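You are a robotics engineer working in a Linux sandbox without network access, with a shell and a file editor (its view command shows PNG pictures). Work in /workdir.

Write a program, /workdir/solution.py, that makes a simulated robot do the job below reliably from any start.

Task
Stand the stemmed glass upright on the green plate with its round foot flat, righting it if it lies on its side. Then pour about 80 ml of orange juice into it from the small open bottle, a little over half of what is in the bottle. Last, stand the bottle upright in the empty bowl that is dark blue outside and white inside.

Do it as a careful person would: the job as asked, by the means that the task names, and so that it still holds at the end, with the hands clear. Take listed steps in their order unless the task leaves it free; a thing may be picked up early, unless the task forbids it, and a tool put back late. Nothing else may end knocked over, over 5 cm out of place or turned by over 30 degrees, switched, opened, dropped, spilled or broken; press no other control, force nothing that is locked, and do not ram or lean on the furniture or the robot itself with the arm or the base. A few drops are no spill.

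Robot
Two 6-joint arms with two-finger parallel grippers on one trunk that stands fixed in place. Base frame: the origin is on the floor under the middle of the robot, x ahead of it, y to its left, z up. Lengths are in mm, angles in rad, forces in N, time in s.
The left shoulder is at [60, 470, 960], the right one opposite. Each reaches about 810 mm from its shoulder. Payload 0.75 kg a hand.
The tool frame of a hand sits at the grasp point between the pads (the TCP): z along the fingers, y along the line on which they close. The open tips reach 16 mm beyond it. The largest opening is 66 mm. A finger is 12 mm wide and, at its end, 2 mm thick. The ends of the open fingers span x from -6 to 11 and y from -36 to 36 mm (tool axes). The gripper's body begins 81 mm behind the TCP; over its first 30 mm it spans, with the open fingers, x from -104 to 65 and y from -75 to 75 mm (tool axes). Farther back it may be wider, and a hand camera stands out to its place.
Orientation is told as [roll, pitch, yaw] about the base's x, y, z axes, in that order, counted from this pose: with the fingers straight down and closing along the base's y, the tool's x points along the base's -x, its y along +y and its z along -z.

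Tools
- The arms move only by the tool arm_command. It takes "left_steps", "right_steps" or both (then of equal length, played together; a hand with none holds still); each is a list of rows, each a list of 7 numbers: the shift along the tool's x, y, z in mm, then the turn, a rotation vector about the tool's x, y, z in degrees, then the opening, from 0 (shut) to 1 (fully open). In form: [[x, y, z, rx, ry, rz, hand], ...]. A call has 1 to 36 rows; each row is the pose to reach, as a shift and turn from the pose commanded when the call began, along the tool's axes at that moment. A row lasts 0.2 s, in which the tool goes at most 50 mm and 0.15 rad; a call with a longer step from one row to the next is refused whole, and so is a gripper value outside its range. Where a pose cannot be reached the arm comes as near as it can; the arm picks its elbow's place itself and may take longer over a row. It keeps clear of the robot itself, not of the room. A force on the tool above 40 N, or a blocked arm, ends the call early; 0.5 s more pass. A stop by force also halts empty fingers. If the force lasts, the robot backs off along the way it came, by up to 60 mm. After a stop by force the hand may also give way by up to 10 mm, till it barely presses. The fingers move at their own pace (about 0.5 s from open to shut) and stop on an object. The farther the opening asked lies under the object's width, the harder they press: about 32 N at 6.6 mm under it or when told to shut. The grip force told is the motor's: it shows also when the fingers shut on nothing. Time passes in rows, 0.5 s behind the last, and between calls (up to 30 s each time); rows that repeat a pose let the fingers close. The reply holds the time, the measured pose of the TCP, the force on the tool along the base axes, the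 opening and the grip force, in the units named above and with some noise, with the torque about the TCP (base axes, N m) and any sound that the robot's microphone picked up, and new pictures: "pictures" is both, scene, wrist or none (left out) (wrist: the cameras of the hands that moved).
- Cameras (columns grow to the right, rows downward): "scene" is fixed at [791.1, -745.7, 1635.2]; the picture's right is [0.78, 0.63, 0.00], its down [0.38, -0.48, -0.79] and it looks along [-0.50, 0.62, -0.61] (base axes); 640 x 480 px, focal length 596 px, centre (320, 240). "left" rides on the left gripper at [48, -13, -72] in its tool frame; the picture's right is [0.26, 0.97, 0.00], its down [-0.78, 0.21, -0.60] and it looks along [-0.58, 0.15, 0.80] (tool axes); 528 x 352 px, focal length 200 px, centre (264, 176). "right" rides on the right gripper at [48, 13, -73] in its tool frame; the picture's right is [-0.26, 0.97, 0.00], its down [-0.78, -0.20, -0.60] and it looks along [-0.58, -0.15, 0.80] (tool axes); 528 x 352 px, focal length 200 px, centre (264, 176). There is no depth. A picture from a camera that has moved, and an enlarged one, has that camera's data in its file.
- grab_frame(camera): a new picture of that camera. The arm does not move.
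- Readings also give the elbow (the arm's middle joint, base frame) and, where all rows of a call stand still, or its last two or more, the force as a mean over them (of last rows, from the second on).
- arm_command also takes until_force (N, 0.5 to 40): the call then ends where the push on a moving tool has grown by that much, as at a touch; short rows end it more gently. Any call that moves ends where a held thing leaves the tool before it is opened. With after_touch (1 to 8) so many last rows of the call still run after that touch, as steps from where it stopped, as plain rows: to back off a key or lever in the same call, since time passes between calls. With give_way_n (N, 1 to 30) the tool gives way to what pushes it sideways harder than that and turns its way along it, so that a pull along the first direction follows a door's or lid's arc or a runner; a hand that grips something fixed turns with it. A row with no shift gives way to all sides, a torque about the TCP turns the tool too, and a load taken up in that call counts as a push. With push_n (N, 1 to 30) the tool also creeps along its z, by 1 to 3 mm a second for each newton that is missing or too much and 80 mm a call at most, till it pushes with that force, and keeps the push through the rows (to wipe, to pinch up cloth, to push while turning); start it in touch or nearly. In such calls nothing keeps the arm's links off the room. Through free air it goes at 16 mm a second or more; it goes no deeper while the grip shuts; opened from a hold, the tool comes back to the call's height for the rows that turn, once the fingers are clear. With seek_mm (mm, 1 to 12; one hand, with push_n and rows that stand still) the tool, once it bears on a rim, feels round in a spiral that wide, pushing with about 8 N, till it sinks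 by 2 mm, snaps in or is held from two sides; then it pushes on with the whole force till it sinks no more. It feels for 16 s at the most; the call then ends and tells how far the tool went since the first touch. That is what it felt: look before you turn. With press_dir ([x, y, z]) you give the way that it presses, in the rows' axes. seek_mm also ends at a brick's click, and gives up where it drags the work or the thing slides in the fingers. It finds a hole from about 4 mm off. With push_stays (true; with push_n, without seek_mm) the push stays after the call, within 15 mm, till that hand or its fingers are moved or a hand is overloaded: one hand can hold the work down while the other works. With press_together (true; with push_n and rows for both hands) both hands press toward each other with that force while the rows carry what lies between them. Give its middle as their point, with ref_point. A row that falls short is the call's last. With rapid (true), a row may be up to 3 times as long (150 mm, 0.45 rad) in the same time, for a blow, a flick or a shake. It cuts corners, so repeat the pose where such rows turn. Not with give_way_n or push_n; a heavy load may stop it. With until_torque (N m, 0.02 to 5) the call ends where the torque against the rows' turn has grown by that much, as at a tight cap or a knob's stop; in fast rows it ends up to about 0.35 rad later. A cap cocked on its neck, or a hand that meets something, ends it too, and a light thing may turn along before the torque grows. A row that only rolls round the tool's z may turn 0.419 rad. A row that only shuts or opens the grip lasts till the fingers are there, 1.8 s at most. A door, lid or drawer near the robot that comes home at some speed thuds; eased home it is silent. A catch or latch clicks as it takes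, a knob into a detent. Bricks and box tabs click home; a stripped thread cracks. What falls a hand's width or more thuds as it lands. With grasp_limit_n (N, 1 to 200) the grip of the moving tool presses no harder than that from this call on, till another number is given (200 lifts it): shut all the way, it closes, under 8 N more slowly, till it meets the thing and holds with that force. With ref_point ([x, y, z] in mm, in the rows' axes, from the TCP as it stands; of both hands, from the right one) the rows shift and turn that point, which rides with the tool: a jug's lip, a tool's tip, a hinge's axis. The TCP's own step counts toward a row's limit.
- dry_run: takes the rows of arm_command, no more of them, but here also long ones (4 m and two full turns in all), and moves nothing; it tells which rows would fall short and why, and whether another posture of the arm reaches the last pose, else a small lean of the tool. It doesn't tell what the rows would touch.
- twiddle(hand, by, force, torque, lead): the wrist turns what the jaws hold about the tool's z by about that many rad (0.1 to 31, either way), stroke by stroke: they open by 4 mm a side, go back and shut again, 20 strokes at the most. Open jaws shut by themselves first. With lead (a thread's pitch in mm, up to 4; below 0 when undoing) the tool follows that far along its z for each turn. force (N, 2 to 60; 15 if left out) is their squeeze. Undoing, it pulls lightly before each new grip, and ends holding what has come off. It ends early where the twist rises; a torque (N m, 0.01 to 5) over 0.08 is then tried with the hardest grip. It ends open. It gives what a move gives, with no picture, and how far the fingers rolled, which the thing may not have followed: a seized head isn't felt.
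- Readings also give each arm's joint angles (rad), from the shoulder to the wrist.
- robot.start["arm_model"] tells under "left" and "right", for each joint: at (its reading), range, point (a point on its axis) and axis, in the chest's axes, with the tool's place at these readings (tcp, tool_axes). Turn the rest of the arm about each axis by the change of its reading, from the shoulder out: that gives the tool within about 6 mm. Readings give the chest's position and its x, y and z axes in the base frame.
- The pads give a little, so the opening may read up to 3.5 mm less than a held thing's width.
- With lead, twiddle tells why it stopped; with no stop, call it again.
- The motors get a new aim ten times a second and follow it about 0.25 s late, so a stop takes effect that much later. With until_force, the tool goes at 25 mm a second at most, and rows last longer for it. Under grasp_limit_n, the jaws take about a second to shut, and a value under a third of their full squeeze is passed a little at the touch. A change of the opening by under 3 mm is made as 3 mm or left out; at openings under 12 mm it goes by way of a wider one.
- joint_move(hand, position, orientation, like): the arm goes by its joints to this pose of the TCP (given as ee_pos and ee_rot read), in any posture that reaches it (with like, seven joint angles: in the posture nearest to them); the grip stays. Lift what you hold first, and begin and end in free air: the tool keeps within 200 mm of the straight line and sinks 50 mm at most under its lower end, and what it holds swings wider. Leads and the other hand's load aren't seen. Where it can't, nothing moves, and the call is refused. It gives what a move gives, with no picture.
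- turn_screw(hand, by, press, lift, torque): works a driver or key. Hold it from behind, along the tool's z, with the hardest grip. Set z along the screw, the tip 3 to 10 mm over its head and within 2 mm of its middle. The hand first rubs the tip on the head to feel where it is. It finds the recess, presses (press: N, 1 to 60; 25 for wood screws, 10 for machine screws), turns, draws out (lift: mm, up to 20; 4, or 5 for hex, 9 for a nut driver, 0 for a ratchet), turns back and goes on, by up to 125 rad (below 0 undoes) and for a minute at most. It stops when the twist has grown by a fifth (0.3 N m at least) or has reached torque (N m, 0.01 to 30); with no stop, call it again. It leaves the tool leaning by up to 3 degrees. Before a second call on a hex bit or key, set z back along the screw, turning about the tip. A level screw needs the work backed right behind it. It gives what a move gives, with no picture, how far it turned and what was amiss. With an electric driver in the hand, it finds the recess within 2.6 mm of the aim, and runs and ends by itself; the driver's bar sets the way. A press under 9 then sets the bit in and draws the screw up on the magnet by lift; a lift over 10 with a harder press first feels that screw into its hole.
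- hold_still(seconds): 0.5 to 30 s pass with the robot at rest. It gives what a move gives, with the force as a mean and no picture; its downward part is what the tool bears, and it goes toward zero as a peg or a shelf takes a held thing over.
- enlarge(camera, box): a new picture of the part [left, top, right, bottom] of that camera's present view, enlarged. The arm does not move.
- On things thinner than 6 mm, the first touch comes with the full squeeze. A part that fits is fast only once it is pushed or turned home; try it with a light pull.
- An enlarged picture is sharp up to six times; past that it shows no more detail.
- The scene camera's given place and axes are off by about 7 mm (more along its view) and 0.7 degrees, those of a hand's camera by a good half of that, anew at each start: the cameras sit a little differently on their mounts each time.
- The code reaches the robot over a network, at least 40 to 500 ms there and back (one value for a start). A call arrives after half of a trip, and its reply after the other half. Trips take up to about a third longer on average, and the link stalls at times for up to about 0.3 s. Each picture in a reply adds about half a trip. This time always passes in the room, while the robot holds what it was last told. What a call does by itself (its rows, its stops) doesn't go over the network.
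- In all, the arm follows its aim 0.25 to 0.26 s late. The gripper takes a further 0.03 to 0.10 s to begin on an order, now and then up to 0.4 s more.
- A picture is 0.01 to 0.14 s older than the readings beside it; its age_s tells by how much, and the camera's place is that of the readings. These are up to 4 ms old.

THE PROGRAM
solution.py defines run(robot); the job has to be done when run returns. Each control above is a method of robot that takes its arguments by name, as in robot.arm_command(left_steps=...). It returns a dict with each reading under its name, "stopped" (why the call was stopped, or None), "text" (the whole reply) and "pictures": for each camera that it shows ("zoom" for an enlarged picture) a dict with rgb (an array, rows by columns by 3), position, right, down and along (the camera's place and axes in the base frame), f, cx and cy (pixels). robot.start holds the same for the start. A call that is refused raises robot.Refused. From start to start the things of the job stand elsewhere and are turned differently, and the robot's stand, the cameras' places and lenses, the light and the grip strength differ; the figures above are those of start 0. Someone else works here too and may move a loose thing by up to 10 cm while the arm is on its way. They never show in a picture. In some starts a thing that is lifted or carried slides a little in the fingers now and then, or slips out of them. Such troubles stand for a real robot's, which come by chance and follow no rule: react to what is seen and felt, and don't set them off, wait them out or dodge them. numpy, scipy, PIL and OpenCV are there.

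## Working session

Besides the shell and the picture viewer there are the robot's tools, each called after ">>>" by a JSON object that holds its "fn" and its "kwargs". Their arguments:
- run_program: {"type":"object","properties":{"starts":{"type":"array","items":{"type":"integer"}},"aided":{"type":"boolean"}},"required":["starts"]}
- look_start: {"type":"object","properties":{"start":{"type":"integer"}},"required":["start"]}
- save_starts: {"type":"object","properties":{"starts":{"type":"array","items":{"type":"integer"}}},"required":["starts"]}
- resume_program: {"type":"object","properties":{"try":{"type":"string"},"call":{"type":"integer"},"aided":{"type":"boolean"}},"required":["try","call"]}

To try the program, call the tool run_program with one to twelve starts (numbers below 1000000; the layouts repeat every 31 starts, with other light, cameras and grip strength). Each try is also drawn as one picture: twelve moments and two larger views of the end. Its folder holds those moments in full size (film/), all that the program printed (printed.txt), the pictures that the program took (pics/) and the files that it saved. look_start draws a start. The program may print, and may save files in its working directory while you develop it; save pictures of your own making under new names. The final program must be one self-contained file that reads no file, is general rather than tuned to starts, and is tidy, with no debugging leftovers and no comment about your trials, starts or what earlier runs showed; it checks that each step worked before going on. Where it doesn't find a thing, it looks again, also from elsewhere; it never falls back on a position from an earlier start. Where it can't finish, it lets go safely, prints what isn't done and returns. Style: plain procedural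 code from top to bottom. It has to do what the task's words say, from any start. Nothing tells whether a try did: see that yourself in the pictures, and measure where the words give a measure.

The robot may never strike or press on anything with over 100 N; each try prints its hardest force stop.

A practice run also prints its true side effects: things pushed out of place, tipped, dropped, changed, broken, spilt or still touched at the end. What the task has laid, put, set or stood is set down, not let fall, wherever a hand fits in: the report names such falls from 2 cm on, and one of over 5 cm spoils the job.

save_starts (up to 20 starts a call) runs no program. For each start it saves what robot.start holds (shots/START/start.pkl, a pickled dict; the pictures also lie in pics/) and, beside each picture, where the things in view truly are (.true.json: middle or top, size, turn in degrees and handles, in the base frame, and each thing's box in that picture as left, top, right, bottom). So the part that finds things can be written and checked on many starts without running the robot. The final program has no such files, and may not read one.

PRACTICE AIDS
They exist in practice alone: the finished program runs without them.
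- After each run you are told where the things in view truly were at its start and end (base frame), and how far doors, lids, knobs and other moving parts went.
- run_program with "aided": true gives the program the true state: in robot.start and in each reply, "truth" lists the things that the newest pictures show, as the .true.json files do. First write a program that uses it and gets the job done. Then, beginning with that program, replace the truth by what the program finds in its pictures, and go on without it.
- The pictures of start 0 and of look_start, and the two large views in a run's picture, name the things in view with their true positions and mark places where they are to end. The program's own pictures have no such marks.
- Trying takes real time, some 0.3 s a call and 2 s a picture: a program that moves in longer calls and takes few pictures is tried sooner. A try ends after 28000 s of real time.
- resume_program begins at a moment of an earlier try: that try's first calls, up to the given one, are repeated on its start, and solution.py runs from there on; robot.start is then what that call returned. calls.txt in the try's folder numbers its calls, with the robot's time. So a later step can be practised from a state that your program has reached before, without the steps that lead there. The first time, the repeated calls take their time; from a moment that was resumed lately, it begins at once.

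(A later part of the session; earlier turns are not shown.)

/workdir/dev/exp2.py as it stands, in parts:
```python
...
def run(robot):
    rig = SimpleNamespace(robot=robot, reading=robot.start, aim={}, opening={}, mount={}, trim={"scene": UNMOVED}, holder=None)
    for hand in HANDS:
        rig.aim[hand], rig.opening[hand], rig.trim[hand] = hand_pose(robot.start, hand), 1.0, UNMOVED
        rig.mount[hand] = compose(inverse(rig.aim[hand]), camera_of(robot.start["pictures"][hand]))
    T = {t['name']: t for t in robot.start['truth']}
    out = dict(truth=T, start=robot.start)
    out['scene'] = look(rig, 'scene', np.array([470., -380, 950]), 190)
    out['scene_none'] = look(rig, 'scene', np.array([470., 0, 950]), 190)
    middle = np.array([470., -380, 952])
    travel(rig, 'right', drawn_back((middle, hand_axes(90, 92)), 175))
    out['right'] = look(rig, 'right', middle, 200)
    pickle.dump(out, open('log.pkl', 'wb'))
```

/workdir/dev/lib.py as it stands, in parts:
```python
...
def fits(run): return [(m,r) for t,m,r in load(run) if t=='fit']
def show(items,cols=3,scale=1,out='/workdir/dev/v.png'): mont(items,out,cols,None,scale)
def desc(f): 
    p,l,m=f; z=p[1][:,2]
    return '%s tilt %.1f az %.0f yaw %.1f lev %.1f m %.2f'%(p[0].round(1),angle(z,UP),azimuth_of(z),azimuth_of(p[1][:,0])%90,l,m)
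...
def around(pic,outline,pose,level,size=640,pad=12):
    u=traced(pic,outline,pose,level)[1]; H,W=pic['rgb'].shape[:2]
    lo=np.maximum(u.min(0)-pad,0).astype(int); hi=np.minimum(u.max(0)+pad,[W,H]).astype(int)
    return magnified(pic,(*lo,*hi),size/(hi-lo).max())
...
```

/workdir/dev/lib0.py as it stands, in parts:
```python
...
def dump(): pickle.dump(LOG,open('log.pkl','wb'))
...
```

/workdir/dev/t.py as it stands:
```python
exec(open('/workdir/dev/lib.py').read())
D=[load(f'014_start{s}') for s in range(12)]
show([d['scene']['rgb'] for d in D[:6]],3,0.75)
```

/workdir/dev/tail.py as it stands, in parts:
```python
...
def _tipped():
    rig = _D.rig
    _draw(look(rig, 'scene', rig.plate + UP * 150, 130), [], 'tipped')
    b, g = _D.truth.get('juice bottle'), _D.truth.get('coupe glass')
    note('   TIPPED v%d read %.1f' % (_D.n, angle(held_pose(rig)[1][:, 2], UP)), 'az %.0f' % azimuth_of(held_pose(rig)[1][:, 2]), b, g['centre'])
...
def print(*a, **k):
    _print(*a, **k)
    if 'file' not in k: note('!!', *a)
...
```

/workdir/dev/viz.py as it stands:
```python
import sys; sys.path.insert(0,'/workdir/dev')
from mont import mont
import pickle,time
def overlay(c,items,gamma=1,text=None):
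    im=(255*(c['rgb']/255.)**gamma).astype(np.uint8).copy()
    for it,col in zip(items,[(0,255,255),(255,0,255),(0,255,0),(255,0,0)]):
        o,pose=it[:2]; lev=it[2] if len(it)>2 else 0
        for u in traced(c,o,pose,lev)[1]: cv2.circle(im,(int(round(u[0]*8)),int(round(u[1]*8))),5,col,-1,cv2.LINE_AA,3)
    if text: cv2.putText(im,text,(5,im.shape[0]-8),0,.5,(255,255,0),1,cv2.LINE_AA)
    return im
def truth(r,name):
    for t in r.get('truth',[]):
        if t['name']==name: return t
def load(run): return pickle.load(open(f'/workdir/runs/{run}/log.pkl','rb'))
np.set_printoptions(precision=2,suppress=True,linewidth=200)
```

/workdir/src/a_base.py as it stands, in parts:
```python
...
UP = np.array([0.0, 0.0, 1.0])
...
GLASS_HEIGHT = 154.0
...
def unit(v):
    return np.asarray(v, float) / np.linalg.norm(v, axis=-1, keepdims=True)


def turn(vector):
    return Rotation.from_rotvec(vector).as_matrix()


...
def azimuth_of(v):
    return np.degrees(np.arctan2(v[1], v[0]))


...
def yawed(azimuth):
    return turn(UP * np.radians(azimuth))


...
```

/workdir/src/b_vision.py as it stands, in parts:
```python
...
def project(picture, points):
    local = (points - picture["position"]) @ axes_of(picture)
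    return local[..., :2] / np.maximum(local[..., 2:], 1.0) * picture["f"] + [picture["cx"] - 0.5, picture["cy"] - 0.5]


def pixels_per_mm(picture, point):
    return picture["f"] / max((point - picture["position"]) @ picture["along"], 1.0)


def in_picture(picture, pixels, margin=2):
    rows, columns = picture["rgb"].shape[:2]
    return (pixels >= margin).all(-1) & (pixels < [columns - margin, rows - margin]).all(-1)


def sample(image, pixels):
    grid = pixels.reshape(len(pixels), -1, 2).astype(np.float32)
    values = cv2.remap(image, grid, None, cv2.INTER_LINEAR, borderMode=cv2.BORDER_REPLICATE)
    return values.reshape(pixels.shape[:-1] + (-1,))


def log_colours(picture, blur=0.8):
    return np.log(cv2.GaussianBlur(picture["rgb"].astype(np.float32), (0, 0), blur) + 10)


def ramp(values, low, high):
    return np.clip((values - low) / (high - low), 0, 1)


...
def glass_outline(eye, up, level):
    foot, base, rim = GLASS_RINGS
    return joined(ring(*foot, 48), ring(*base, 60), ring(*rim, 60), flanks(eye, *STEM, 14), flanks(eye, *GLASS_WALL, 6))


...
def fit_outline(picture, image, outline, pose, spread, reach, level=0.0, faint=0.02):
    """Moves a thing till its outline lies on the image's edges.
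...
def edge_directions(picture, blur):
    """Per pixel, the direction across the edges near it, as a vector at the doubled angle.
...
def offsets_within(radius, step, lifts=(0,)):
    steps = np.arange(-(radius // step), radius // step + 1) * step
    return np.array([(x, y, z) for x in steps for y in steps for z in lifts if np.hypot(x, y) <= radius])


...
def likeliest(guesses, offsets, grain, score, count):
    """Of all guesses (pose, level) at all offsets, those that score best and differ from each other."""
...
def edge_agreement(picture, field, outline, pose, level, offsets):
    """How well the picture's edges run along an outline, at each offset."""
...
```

View /workdir/dev/v.png

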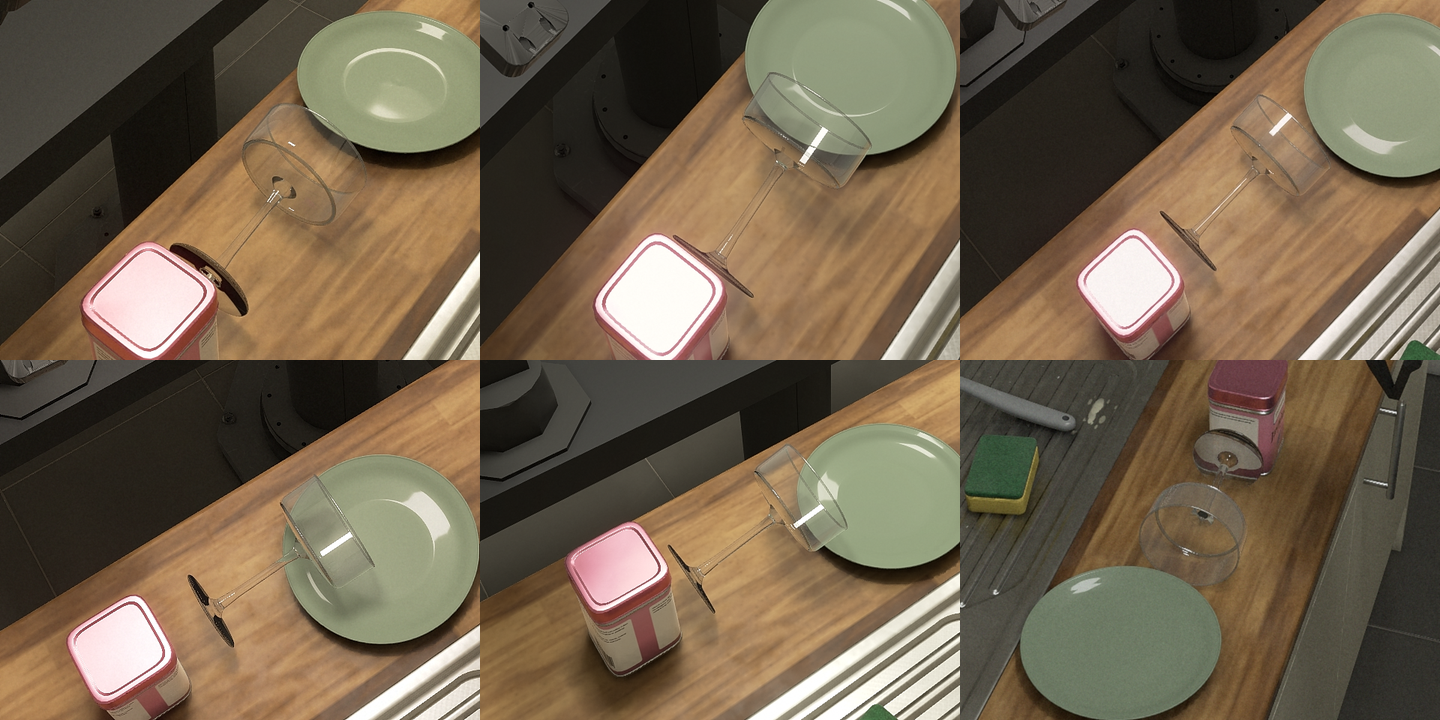

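```bash
cd /workdir; cat > dev/mkset.py <<'EOF'
exec(open('/workdir/dev/lib.py').read())
def cands(picture,guesses,offsets,grain,spread,n=24):
    field = edge_directions(picture, max(grain / 2 * pixels_per_mm(picture, guesses[0][0][0]), 0.8))
    starts = likeliest(guesses, offsets, grain, lambda p, l: edge_agreement(picture, field, glass_outline, p, l, offsets), n)
    image = log_colours(picture)
    return [fit_outline(picture, image, glass_outline, pose, spread, grain) for pose, _ in starts]
S=[]
lying = [yawed(a) @ turn([0, np.radians(81), 0]) for a in range(0, 360, 10)]
for s in range(12):
    d=load(f'014_start{s}'); c=np.array(d['truth']['coupe glass']['centre'])
    for key,middle in (('scene',[470,-380,952]),('right',[470,-380,952]),('right',[470,-200,952]),('scene_none',[470,0,952])):
        middle=np.array(middle,float)
        guesses = [((middle - axes[:, 2] * GLASS_HEIGHT / 2, axes), 0) for axes in lying]+[((middle - UP * 49, np.eye(3)), 0)]
        C=cands(d[key],guesses,offsets_within(130, 4, (-14, 0, 14)),4,(20,20,20,5,5,5,1))
        S.append(dict(name=f'{s}{key}{middle[1]:.0f}',picture=d[key],cands=C,centre=c))
for run,vs in (('013_start1',(8,10,12,14,16,24,26)),('013_start2',(8,10,12)),('013_start4',(8,10,12))):
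    F={m['v']:(m,r) for m,r in fits(run)}
    for v in vs:
        m,r=F[v]; p=m['picture']; g=m['args'][0][0][0]
        guesses=[((g[0]+g[1][:,2]*57-turn(np.radians([a,b,0]))@UP*57,turn(np.radians([a,b,0]))),0) for a in (-12,0,12) for b in (-12,0,12)]
        C=cands(p,guesses,offsets_within(50,3,range(-48,49,3)),3,(20,20,20,5,5,5,1),36)
        S.append(dict(name=f'{run[-1]}obs{v}',picture=p,cands=C,centre=np.array(m['truth']['coupe glass']['centre'])))
pickle.dump(S,open('dev/gset.pkl','wb'))
for e in S:
    C=e['cands']; k=int(np.argmax([c[2] for c in C])); c=C[k]
    print(e['name'],'rank',k,desc(c),'off',(c[0][0]+c[0][1][:,2]*77-e['centre']).round())
EOF
time python dev/mkset.py
```

```text
0scene-380 rank 2 [ 456.7 -407.6  946.6] tilt 84.3 az 92 yaw 9.9 lev 0.0 m 0.59 off [-14.   1.   6.]
0right-380 rank 0 [ 474.2 -404.2  940.1] tilt 85.7 az 93 yaw 89.3 lev 0.0 m 0.59 off [ 3.  4. -2.]
0right-200 rank 0 [ 474.2 -404.2  940.1] tilt 85.7 az 93 yaw 89.3 lev 0.0 m 0.59 off [ 3.  4. -2.]
0scene_none0 rank 7 [508.4  44.7 927.3] tilt 81.7 az 119 yaw 29.8 lev 0.0 m 0.26 off [  4. 443. -10.]
1scene-380 rank 1 [ 493.8 -424.3  936.1] tilt 76.9 az 92 yaw 0.0 lev 0.0 m 0.55 off [18. -4. -4.]
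1right-380 rank 0 [ 469.8 -416.7  938. ] tilt 75.0 az 90 yaw 89.8 lev 0.0 m 0.56 off [-5.  3.  1.]
1right-200 rank 5 [ 521.6 -106.9  916.6] tilt 83.0 az -34 yaw 60.2 lev 0.0 m 0.43 off [111. 196. -31.]
1scene_none0 rank 2 [634.1  -0.7 920.9] tilt 85.0 az -179 yaw 89.8 lev 0.0 m 0.33 off [ 83. 343. -29.]
2scene-380 rank 0 [ 517.3 -442.   935.9] tilt 84.5 az 92 yaw 89.9 lev 0.0 m 0.53 off [-2. 17. -5.]
2right-380 rank 0 [ 508.1 -438.6  927.6] tilt 79.1 az 92 yaw 89.9 lev 0.0 m 0.54 off [-11.  19.  -6.]
2right-200 rank 1 [513.5 -77.1 955.8] tilt 84.0 az -31 yaw 60.0 lev 0.0 m 0.46 off [ 62. 265.  16.]
2scene_none0 rank 9 [674.8  -7.9 958. ] tilt 83.0 az 180 yaw 0.1 lev 0.0 m 0.31 off [ 81. 374.  19.]
3scene-380 rank 1 [ 527.3 -451.1  952.7] tilt 80.0 az 88 yaw 0.1 lev 0.0 m 0.64 off [ 8. -5. 14.]
3right-380 rank 0 [ 525.3 -439.1  937.8] tilt 80.6 az 92 yaw 89.7 lev 0.0 m 0.53 off [ 1.  7. -2.]
3right-200 rank 1 [ 507.1 -123.3  966.7] tilt 82.0 az -34 yaw 60.3 lev 0.0 m 0.48 off [ 48. 204.  25.]
3scene_none0 rank 2 [574.4 -40.6 905. ] tilt 80.0 az 119 yaw 29.9 lev 0.0 m 0.22 off [ 16. 396. -34.]
4scene-380 rank 1 [ 477.9 -425.6  921.9] tilt 77.4 az 89 yaw 89.7 lev 0.0 m 0.63 off [ -7.  -8. -18.]
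4right-380 rank 2 [ 484.3 -423.3  947.3] tilt 78.0 az 88 yaw 90.0 lev 0.0 m 0.65 off [ 1. -6.  6.]
4right-200 rank 5 [ 517.2 -122.6  962.1] tilt 82.7 az -36 yaw 60.8 lev 0.0 m 0.47 off [ 93. 175.  15.]
4scene_none0 rank 23 [620.4 -32.2 961.2] tilt 82.4 az 139 yaw 50.3 lev 0.0 m 0.22 off [ 77. 360.  14.]
5scene-380 rank 1 [ 487.2 -516.   946.3] tilt 84.3 az 92 yaw 89.0 lev 0.0 m 0.58 off [3. 5. 6.]
5right-380 rank 13 [ 424.4 -406.9  915.9] tilt 73.6 az -1 yaw 90.0 lev 0.0 m 0.40 off [ 17.  36. -10.]
5right-200 rank 0 [ 495.1 -127.4  920.6] tilt 0.5 az -32 yaw 90.0 lev 0.0 m 0.46 off [ 15. 316.  50.]
5scene_none0 rank 1 [344.4 -63.  943.8] tilt 79.6 az 1 yaw 90.0 lev 0.0 m 0.36 off [-61. 382.  10.]
6scene-380 rank 1 [ 475.4 -387.6  936.6] tilt 81.8 az 91 yaw 90.0 lev 0.0 m 0.59 off [-5. -2. -5.]
6right-380 rank 1 [ 479.  -384.   933.3] tilt 82.2 az 88 yaw 89.3 lev 0.0 m 0.61 off [ 2.  1. -8.]
6right-200 rank 2 [ 479.  -384.   933.3] tilt 82.2 az 88 yaw 89.3 lev 0.0 m 0.61 off [ 2.  1. -8.]
6scene_none0 rank 3 [566.3  73.7 935.7] tilt 84.5 az -177 yaw 89.2 lev 0.0 m 0.26 off [ 10. 379.  -9.]
7scene-380 rank 1 [ 449.1 -408.4  949.4] tilt 84.8 az 92 yaw 89.1 lev 0.0 m 0.51 off [-21.   0.   8.]
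7right-380 rank 1 [ 474.2 -414.3  943.7] tilt 86.2 az 91 yaw 1.3 lev 0.0 m 0.60 off [ 6. -5.  1.]
7right-200 rank 12 [ 538.3 -187.   951.8] tilt 81.6 az -37 yaw 49.6 lev 0.0 m 0.45 off [132.  99.  15.]
7scene_none0 rank 0 [484.5 104.7 870.7] tilt 79.3 az 1 yaw 0.1 lev 0.0 m 0.47 off [ 93. 438. -63.]
8scene-380 rank 1 [ 452.6 -408.7  941.3] tilt 84.9 az 92 yaw 89.6 lev 0.0 m 0.47 off [-17.  -0.   0.]
8right-380 rank 0 [ 455.  -411.1  944.7] tilt 83.7 az 91 yaw 0.7 lev 0.0 m 0.61 off [-14.  -3.   5.]
8right-200 rank 15 [ 455.  -411.   944.7] tilt 83.8 az 91 yaw 0.2 lev 0.0 m 0.61 off [-14.  -2.   5.]
8scene_none0 rank 9 [548.2  75.3 948.8] tilt 76.3 az 152 yaw 60.5 lev 0.0 m 0.21 off [ 15. 443.  19.]
9scene-380 rank 0 [ 413.6 -446.8  946. ] tilt 83.7 az 91 yaw 89.4 lev 0.0 m 0.60 off [-5. 12.  6.]
9right-380 rank 8 [ 400.3 -281.9  935.7] tilt 85.6 az -9 yaw 78.3 lev 0.0 m 0.39 off [59. 88. -6.]
9right-200 rank 13 [ 509.4 -125.1  944.6] tilt 82.0 az -33 yaw 49.8 lev 0.0 m 0.47 off [156. 215.   7.]
9scene_none0 rank 22 [512.1  82.3 921.5] tilt 78.6 az 153 yaw 60.4 lev 0.0 m 0.25 off [ 28. 499. -11.]
10scene-380 rank 0 [ 522.2 -484.2  948. ] tilt 75.6 az 90 yaw 0.1 lev 0.0 m 0.55 off [-12. -13.  10.]
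10right-380 rank 0 [ 562.2 -338.7  925.8] tilt 79.3 az 180 yaw 90.0 lev 0.0 m 0.42 off [-47.  59. -17.]
10right-200 rank 5 [ 499.5 -109.1  956.6] tilt 83.4 az -32 yaw 59.9 lev 0.0 m 0.45 off [ 31. 248.   8.]
10scene_none0 rank 12 [502.1  26.6 909. ] tilt 79.5 az 8 yaw 9.7 lev 0.0 m 0.31 off [ 43. 434. -34.]
11scene-380 rank 0 [ 465.4 -492.   949.2] tilt 80.1 az 94 yaw 0.1 lev 0.0 m 0.64 off [ 5.  3. 12.]
11right-380 rank 10 [ 598.8 -439.3  922.3] tilt 75.9 az 100 yaw 10.0 lev 0.0 m 0.37 off [130.  53. -10.]
11right-200 rank 20 [ 529.7 -174.4  942.9] tilt 82.3 az -34 yaw 49.7 lev 0.0 m 0.45 off [137. 202.   2.]
11scene_none0 rank 3 [625.6  90.1 931.4] tilt 84.3 az 180 yaw 0.0 lev 0.0 m 0.33 off [ 93. 509. -12.]
1obs8 rank 3 [ 449.2 -192.2  976.6] tilt 17.4 az 41 yaw 88.6 lev 0.0 m 0.47 off [ 9. -3.  1.]
1obs10 rank 4 [ 419.9 -175.5  931.4] tilt 14.6 az 47 yaw 89.4 lev 0.0 m 0.49 off [ 7. -1.  2.]
1obs12 rank 10 [ 444.7 -176.7  950.8] tilt 12.2 az 12 yaw 0.1 lev 0.0 m 0.34 off [ 19. -19.  -1.]
1obs14 rank 27 [ 432.1 -209.9  946.9] tilt 13.6 az -92 yaw 90.0 lev 0.0 m 0.37 off [ -9. -89.   6.]
1obs16 rank 25 [ 444.5 -207.6  947.8] tilt 13.1 az -86 yaw 0.3 lev 0.0 m 0.36 off [ 16. -79.  13.]
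1obs24 rank 0 [ 448.9 -194.   992. ] tilt 13.7 az 40 yaw 89.0 lev 0.0 m 0.53 off [ 8. -5. -0.]
1obs26 rank 7 [ 418.1 -163.9  950.3] tilt 14.3 az 49 yaw 89.1 lev 0.0 m 0.41 off [11. -4.  2.]
2obs8 rank 1 [ 550.2 -223.1  970. ] tilt 15.9 az -46 yaw 1.1 lev 0.0 m 0.44 off [ 27. -76.   9.]
2obs10 rank 0 [ 552.8 -178.2  930.5] tilt 1.2 az 4 yaw 0.1 lev 0.0 m 0.52 off [5. 1. 3.]
2obs12 rank 3 [ 563.2 -189.1  903.5] tilt 1.1 az 45 yaw 89.9 lev 0.0 m 0.44 off [14. -6. -3.]
4obs8 rank 0 [ 526.5 -182.6  966.8] tilt 2.7 az 5 yaw 90.0 lev 0.0 m 0.53 off [10.  1. -0.]
4obs10 rank 1 [ 505.3 -176.7  933. ] tilt 0.5 az 165 yaw 0.1 lev 0.0 m 0.49 off [7. 4. 2.]
4obs12 rank 1 [ 513.8 -183.9  906.6] tilt 0.5 az 62 yaw 90.0 lev 0.0 m 0.43 off [8. 1. 1.]
real	2m0.556s
user	3m12.114s
sys	0m6.589s
```

```bash
cd /workdir; cat > dev/t.py <<'EOF'
exec(open('/workdir/dev/lib.py').read())
S=pickle.load(open('dev/gset.pkl','rb'))
parts=[48,60,60,14,14,6,6]
def profiles(picture,image,pose,R=14):
    position,axes=pose
    points,tangents,_=glass_outline((picture["position"]-position)@axes,axes[2],0)
    points=position+points@axes.T; pixels=project(picture,points)
    along=project(picture,points+0.1*tangents@axes.T)-pixels
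    normals=unit(along[:,::-1]*[-1,1]+1e-9)
    across=np.arange(-R-3,R+4)[None,:,None,None]*normals[:,None,None]
    al=np.arange(-3,4,1.5)[None,None,:,None]*(normals[:,::-1]*[-1,1])[:,None,None]
    P=sample(image,pixels[:,None,None]+across+al).mean(2)
    return P*in_picture(picture,pixels)[:,None,None]
def pointwise(P,faint,smooth,R=14):
    D=np.diff(P,axis=1)
    if smooth:
        out=[];k=0
        for n in parts:
            d=D[k:k+n];k+=n
            out.append((np.roll(d,1,0)+d+np.roll(d,-1,0))/3)
        D=np.concatenate(out)
    energy=(D**2).mean(2)
    s=np.sqrt(sum(w*energy[:,k:k+2*R+1] for k,w in enumerate((.07,.17,.26,.26,.17,.07))))
    on=s[:,R-1:R+2].max(1)
    left=s[:,:R-4].mean(1); right=s[:,R+5:].mean(1)
    return on,left,right
def groups(v): return np.array([v[:48].mean(),v[48:108].mean(),v[108:168].mean(),v[168:196].mean()])
V={}
for faint in (0.004,0.01):
  for smooth in (0,1):
    for agg in ('mean','low3','min'):
        V[faint,smooth,agg]=[]
V['old']=[]
for e in S:
    image=log_colours(e['picture']); T={k:[] for k in V}; lab=[]
    for c in e['cands']:
        off=np.linalg.norm(c[0][0]+c[0][1][:,2]*77-e['centre']); z=c[0][1][:,2]
        ok=off<22 if 'obs' in e['name'] else (off<32 and abs(azimuth_of(z)-90)<12)
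        lab.append(1 if ok else (0 if off<45 and ('obs' in e['name'] or abs(azimuth_of(z)-90)<20) else -1))
        P=profiles(e['picture'],image,c[0])
        for k in V:
            if k=='old': T[k].append(c[2]); continue
            on,l,r=pointwise(P,k[0],k[1]); bg=(l+r)/2+k[0]
            v=np.clip(np.log((on+1e-4)/bg),-0.3,1.0)
            g=np.sort(groups(v)); T[k].append({'mean':g.mean(),'low3':g[:3].mean(),'min':g[0]}[k[2]])
    lab=np.array(lab)
    for k in V:
        t=np.array(T[k]); V[k].append((t[lab==1].max() if (lab==1).any() and e['cands'][int(np.argmax([c[2] if l==1 else 0 for c,l in zip(e['cands'],lab)]))][2]>0.4 else np.nan,t[lab==-1].max() if (lab==-1).any() else np.nan))
for k,v in V.items():
    v=np.array(v); print(k,'true',np.sort(v[~np.isnan(v[:,0]),0])[[0,1,2,5,15]].round(2),'false',np.sort(v[~np.isnan(v[:,1]),1])[::-1][[0,1,2,5,25]].round(2), S[np.nanargmin(v[:,0])]['name'],S[np.nanargmax(v[:,1])]['name'])
EOF
time python dev/t.py
```

```text
(0.004, 0, 'mean') true [0.39 0.46 0.48 0.51 0.63] false [0.55 0.49 0.48 0.46 0.33] 1obs26 10right-200
(0.004, 0, 'low3') true [0.37 0.39 0.42 0.45 0.54] false [0.45 0.4  0.4  0.37 0.23] 1obs26 10right-200
(0.004, 0, 'min') true [0.14 0.16 0.22 0.31 0.39] false [0.32 0.32 0.31 0.29 0.13] 7scene-380 6right-380
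(0.004, 1, 'mean') true [0.46 0.5  0.5  0.54 0.65] false [0.55 0.49 0.48 0.47 0.34] 1obs26 10right-200
(0.004, 1, 'low3') true [0.42 0.43 0.44 0.48 0.58] false [0.46 0.42 0.4  0.38 0.23] 4obs12 10right-200
(0.004, 1, 'min') true [0.12 0.13 0.16 0.32 0.38] false [0.33 0.32 0.31 0.27 0.11] 7right-380 5right-200
(0.01, 0, 'mean') true [0.31 0.34 0.34 0.41 0.52] false [0.45 0.44 0.41 0.39 0.26] 1obs26 10right-200
(0.01, 0, 'low3') true [0.27 0.28 0.28 0.31 0.43] false [0.34 0.32 0.32 0.28 0.15] 4obs12 6right-200
(0.01, 0, 'min') true [-0.02  0.03  0.05  0.11  0.26] false [0.27 0.21 0.21 0.16 0.05] 4obs12 5right-200
(0.01, 1, 'mean') true [0.32 0.34 0.35 0.4  0.53] false [0.45 0.43 0.41 0.4  0.25] 4obs12 10right-200
(0.01, 1, 'low3') true [0.23 0.28 0.3  0.31 0.44] false [0.35 0.32 0.31 0.27 0.15] 4obs12 6right-200
(0.01, 1, 'min') true [-0.14 -0.    0.01  0.08  0.27] false [0.25 0.21 0.19 0.15 0.03] 4obs12 5right-200
old true [0.41 0.43 0.44 0.49 0.55] false [0.5  0.48 0.47 0.47 0.39] 1obs26 6right-200
real	0m8.101s
user	0m8.229s
sys	0m0.052s
```

```bash
cd /workdir; cat > dev/t2.py <<'EOF'
exec(open('/workdir/dev/lib.py').read())
S={e['name']:e for e in pickle.load(open('dev/gset.pkl','rb'))}
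ims=[]
for n in ('10right-200','5right-380','9right-380','11right-380','7right-380','6right-380'):
    e=S[n]; c=max(e['cands'],key=lambda c:c[2]); ims.append(overlay(e['picture'],[(glass_outline,c[0])],0.8,n))
show(ims,3,0.9)
EOF
python dev/t2.py
```

```text
(no output)
```

View /workdir/dev/v.png

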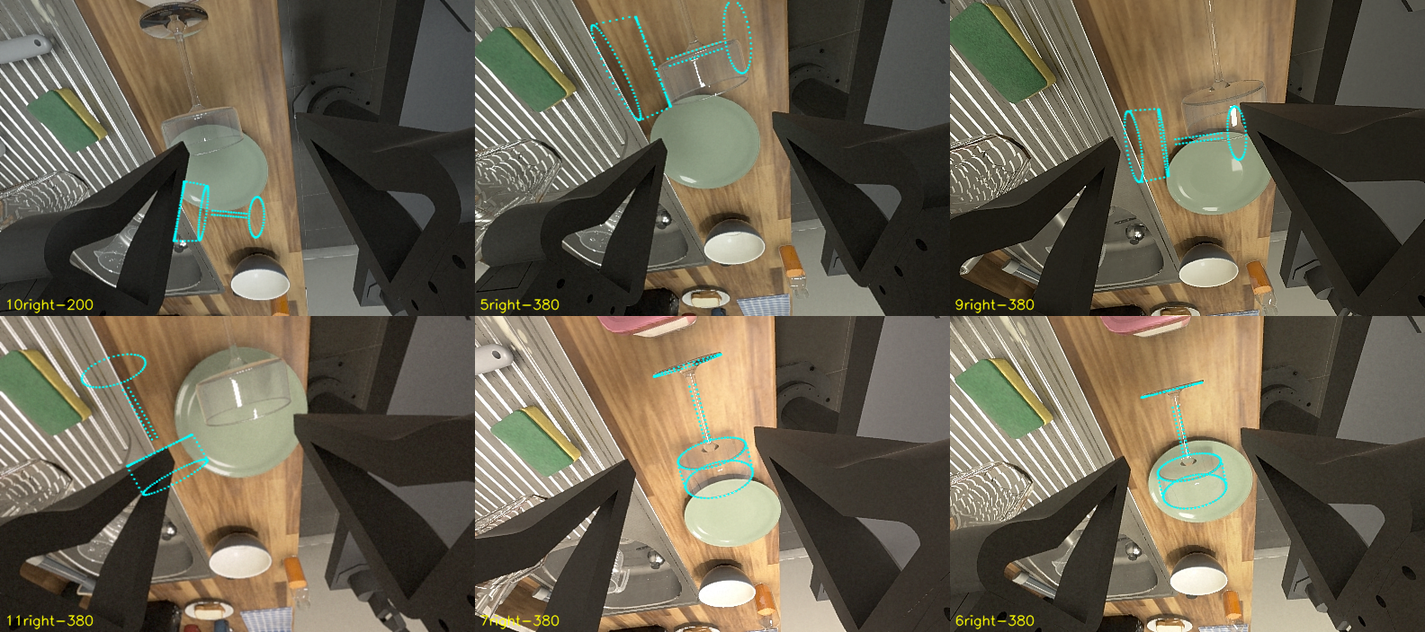

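```bash
cd /workdir; cat > dev/t.py <<'EOF'
exec(open('/workdir/dev/lib.py').read())
import itertools
S=pickle.load(open('dev/gset.pkl','rb'))
R=14
def features(picture,image,pose):
    position,axes=pose
    points,tangents,_=glass_outline((picture["position"]-position)@axes,axes[2],0)
    points=position+points@axes.T; pixels=project(picture,points)
    along=project(picture,points+0.1*tangents@axes.T)-pixels
    normals=unit(along[:,::-1]*[-1,1]+1e-9)
    across=np.arange(-R-3,R+4)[None,:,None,None]*normals[:,None,None]
    al=np.arange(-3,4,1.5)[None,None,:,None]*(normals[:,::-1]*[-1,1])[:,None,None]
    P=sample(image,pixels[:,None,None]+across+al).mean(2)*in_picture(picture,pixels)[:,None,None]
    energy=(np.diff(P,axis=1)**2).mean(2)
    s=np.sqrt(sum(w*energy[:,k:k+2*R+1] for k,w in enumerate((.07,.17,.26,.26,.17,.07))))
    c=R+3
    step=np.linalg.norm(P[:,c+4:c+8].mean(1)-P[:,c-7:c-3].mean(1),axis=1)/np.sqrt(3)
    part=np.repeat([0,1,2,3,4],[48,60,60,28,12])
    d=np.linalg.norm(pixels[:,None]-pixels,axis=2)
    sp=5*pixels_per_mm(picture,points.mean(0))
    w=1/np.maximum(np.clip(1-d/(0.8*sp),0,1).sum(1),1)
    return s,step,w
def groups(v): return np.array([v[:48].mean(),v[48:108].mean(),v[108:168].mean(),v[168:196].mean()])
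keys=list(itertools.product((0.002,0.005),('mean','min'),(0,1),(9,0.5,0.3),('all','mean','low3')))
V={k:[] for k in keys}
for e in S:
    image=log_colours(e['picture']); T={k:[] for k in V}; lab=[]
    for c in e['cands']:
        off=np.linalg.norm(c[0][0]+c[0][1][:,2]*77-e['centre']); z=c[0][1][:,2]
        ok=off<22 if 'obs' in e['name'] else (off<32 and abs(azimuth_of(z)-90)<12)
        lab.append(1 if ok and c[2]>0.4 else (0 if off<45 and ('obs' in e['name'] or abs(azimuth_of(z)-90)<20) else -1))
        s,step,w=features(e['picture'],image,c[0])
        on=s[:,R-1:R+2].max(1); l=s[:,:R-4].mean(1); r=s[:,R+5:].mean(1)
        for k in keys:
            faint,side,dedup,st,agg=k
            bg=((l+r)/2 if side=='mean' else np.minimum(l,r))+faint
            v=np.clip(np.log((on+1e-4)/bg),-0.2,0.8)/0.8*ramp(step,st,st/2)*(w if dedup else 1)
            g=np.sort(groups(v)); T[k].append({'all':v.mean(),'mean':g.mean(),'low3':g[:3].mean()}[agg])
    lab=np.array(lab)
    for k in V:
        t=np.array(T[k]); V[k].append((t[lab==1].max() if (lab==1).any() else np.nan,t[lab==-1].max() if (lab==-1).any() else np.nan))
rows=[]
for k,v in V.items():
    v=np.array(v); t=np.sort(v[~np.isnan(v[:,0]),0]); f=np.sort(v[~np.isnan(v[:,1]),1])[::-1]
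    rows.append((t[:4].mean()/f[:4].mean(),k,t[[0,1,2,5,15]].round(2),f[[0,1,2,5,25]].round(2), S[np.nanargmin(v[:,0])]['name'],S[np.nanargmax(v[:,1])]['name']))
for r in sorted(rows,key=lambda r:-r[0])[:14]: print('%.2f'%r[0],*r[1:])
EOF
time python dev/t.py
```

```text
1.14 (0.005, 'mean', 0, 0.3, 'low3') [0.16 0.18 0.18 0.22 0.38] [0.26 0.13 0.12 0.11 0.03] 4obs10 0right-380
1.12 (0.005, 'mean', 1, 0.5, 'all') [0.25 0.26 0.3  0.33 0.41] [0.29 0.25 0.23 0.2  0.13] 4obs10 0right-380
1.12 (0.005, 'mean', 1, 0.5, 'low3') [0.21 0.22 0.22 0.25 0.33] [0.28 0.21 0.16 0.14 0.08] 7scene-380 0right-380
1.10 (0.005, 'min', 1, 0.5, 'all') [0.39 0.41 0.42 0.48 0.59] [0.42 0.39 0.35 0.34 0.27] 4obs10 1obs8
1.08 (0.005, 'min', 1, 0.5, 'low3') [0.32 0.35 0.37 0.41 0.51] [0.36 0.32 0.32 0.3  0.22] 1obs26 0right-380
1.07 (0.005, 'min', 1, 0.3, 'low3') [0.24 0.24 0.26 0.31 0.41] [0.28 0.24 0.22 0.21 0.13] 4obs10 0right-380
1.05 (0.005, 'mean', 0, 0.5, 'low3') [0.25 0.26 0.28 0.31 0.45] [0.36 0.28 0.19 0.18 0.09] 1obs26 0right-380
1.05 (0.002, 'mean', 1, 0.5, 'low3') [0.25 0.26 0.26 0.28 0.4 ] [0.31 0.24 0.23 0.19 0.12] 4obs10 0right-380
1.04 (0.002, 'mean', 1, 0.5, 'all') [0.3  0.3  0.32 0.36 0.46] [0.32 0.3  0.29 0.25 0.18] 1obs26 0right-380
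1.03 (0.005, 'min', 1, 9, 'all') [0.55 0.62 0.62 0.63 0.67] [0.65 0.58 0.56 0.53 0.43] 1obs26 10right-200
1.03 (0.005, 'min', 1, 9, 'low3') [0.5  0.55 0.55 0.58 0.62] [0.57 0.52 0.52 0.47 0.36] 1obs26 10right-200
1.03 (0.005, 'mean', 1, 0.3, 'low3') [0.13 0.14 0.15 0.17 0.27] [0.2  0.13 0.12 0.1  0.02] 4obs10 0right-380
1.03 (0.005, 'min', 0, 9, 'all') [0.65 0.73 0.74 0.81 0.88] [0.73 0.73 0.67 0.64 0.56] 1obs26 10right-200
1.02 (0.002, 'min', 0, 9, 'all') [0.7  0.77 0.82 0.86 0.93] [0.81 0.8  0.73 0.7  0.63] 1obs26 6right-200
real	0m10.571s
user	0m10.696s
sys	0m0.056s
```

```bash
cd /workdir; python - <<'EOF'
s=open('dev/t.py').read()
s=s[:s.index('rows=[]')]+'''
names=np.array([e['name'] for e in S]); sc=np.array(['scene' in n for n in names]); ob=np.array(['obs' in n for n in names]); ri=~sc&~ob
rows=[]
for k,v in V.items():
    v=np.array(v)
    f=lambda m:(np.nanmin(v[m,0]),np.nanmax(v[m,1]),np.nanmin(v[m,0]/v[m,1].clip(.01)))
    a,b,c=f(sc),f(ri),f(ob)
    rows.append((np.log(a[0]/a[1])+np.log(b[2])+np.log(c[2]),k,np.round(a,2),np.round(b,2),np.round(c,2)))
for r in sorted(rows,key=lambda r:-r[0])[:14]: print('%.2f'%r[0],*r[1:])
'''
open('dev/t.py','w').write(s)
EOF
python dev/t.py
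```

```text
2.49 (0.005, 'mean', 0, 0.3, 'low3') [0.22 0.11 2.28] [0.22 0.26 2.26] [0.16 0.07 2.73]
2.37 (0.005, 'mean', 1, 0.3, 'low3') [0.18 0.13 2.04] [0.14 0.2  1.72] [0.13 0.05 4.48]
1.92 (0.005, 'mean', 1, 0.5, 'low3') [0.21 0.14 1.98] [0.25 0.28 1.54] [0.22 0.1  2.96]
1.73 (0.005, 'mean', 0, 0.5, 'low3') [0.28 0.18 2.4 ] [0.35 0.36 1.77] [0.25 0.15 2.07]
1.65 (0.002, 'mean', 1, 0.3, 'low3') [0.22 0.19 1.49] [0.17 0.24 1.65] [0.17 0.11 2.73]
1.59 (0.002, 'mean', 0, 0.3, 'low3') [0.27 0.2  1.31] [0.26 0.31 1.67] [0.2  0.13 2.25]
1.56 (0.005, 'mean', 0, 0.3, 'mean') [0.38 0.21 2.35] [0.31 0.33 1.94] [0.17 0.17 1.36]
1.55 (0.005, 'mean', 0, 0.3, 'all') [0.42 0.17 2.89] [0.28 0.27 1.89] [0.18 0.23 1.02]
1.50 (0.002, 'mean', 1, 0.5, 'low3') [0.26 0.22 1.63] [0.29 0.31 1.5 ] [0.25 0.16 2.48]
1.34 (0.002, 'mean', 0, 0.5, 'low3') [0.34 0.24 1.47] [0.4  0.41 1.56] [0.29 0.2  1.78]
1.28 (0.005, 'min', 1, 0.3, 'low3') [0.31 0.21 1.83] [0.35 0.28 1.65] [0.24 0.19 1.46]
1.27 (0.005, 'mean', 1, 0.3, 'mean') [0.3  0.19 1.56] [0.25 0.28 1.6 ] [0.14 0.13 1.45]
1.27 (0.005, 'mean', 1, 0.3, 'all') [0.32 0.16 2.07] [0.22 0.22 1.75] [0.15 0.17 1.03]
1.26 (0.002, 'mean', 0, 0.3, 'mean') [0.42 0.26 1.67] [0.36 0.37 1.75] [0.23 0.21 1.23]
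```

```bash
cd /workdir; cat > dev/t2.py <<'EOF'
exec(open('/workdir/dev/lib.py').read())
ims=[]
for run,v in (('012_start0',20),('013_start2',19),('012_start0',30)):
    m,r={m['v']:(m,r) for m,r in fits(run)}[v]
    c=around(m['picture'],bottle_outline,r['pose'],r['level'],700,25)
    ims.append(c['rgb'][::-1,::-1].copy())
    c0=dict(c,rgb=(255*(c['rgb']/255.)**(1/.7)).astype(np.uint8))
    red,green,blue=cv2.split(log_colours(c0))
    ims.append(cv2.applyColorMap(np.clip((red-blue)*128,0,255).astype(np.uint8),cv2.COLORMAP_TURBO)[::-1,::-1,::-1].copy())
show(ims[0::2]+ims[1::2],3,0.8)
EOF
python dev/t2.py
```

```text
(no output)
```

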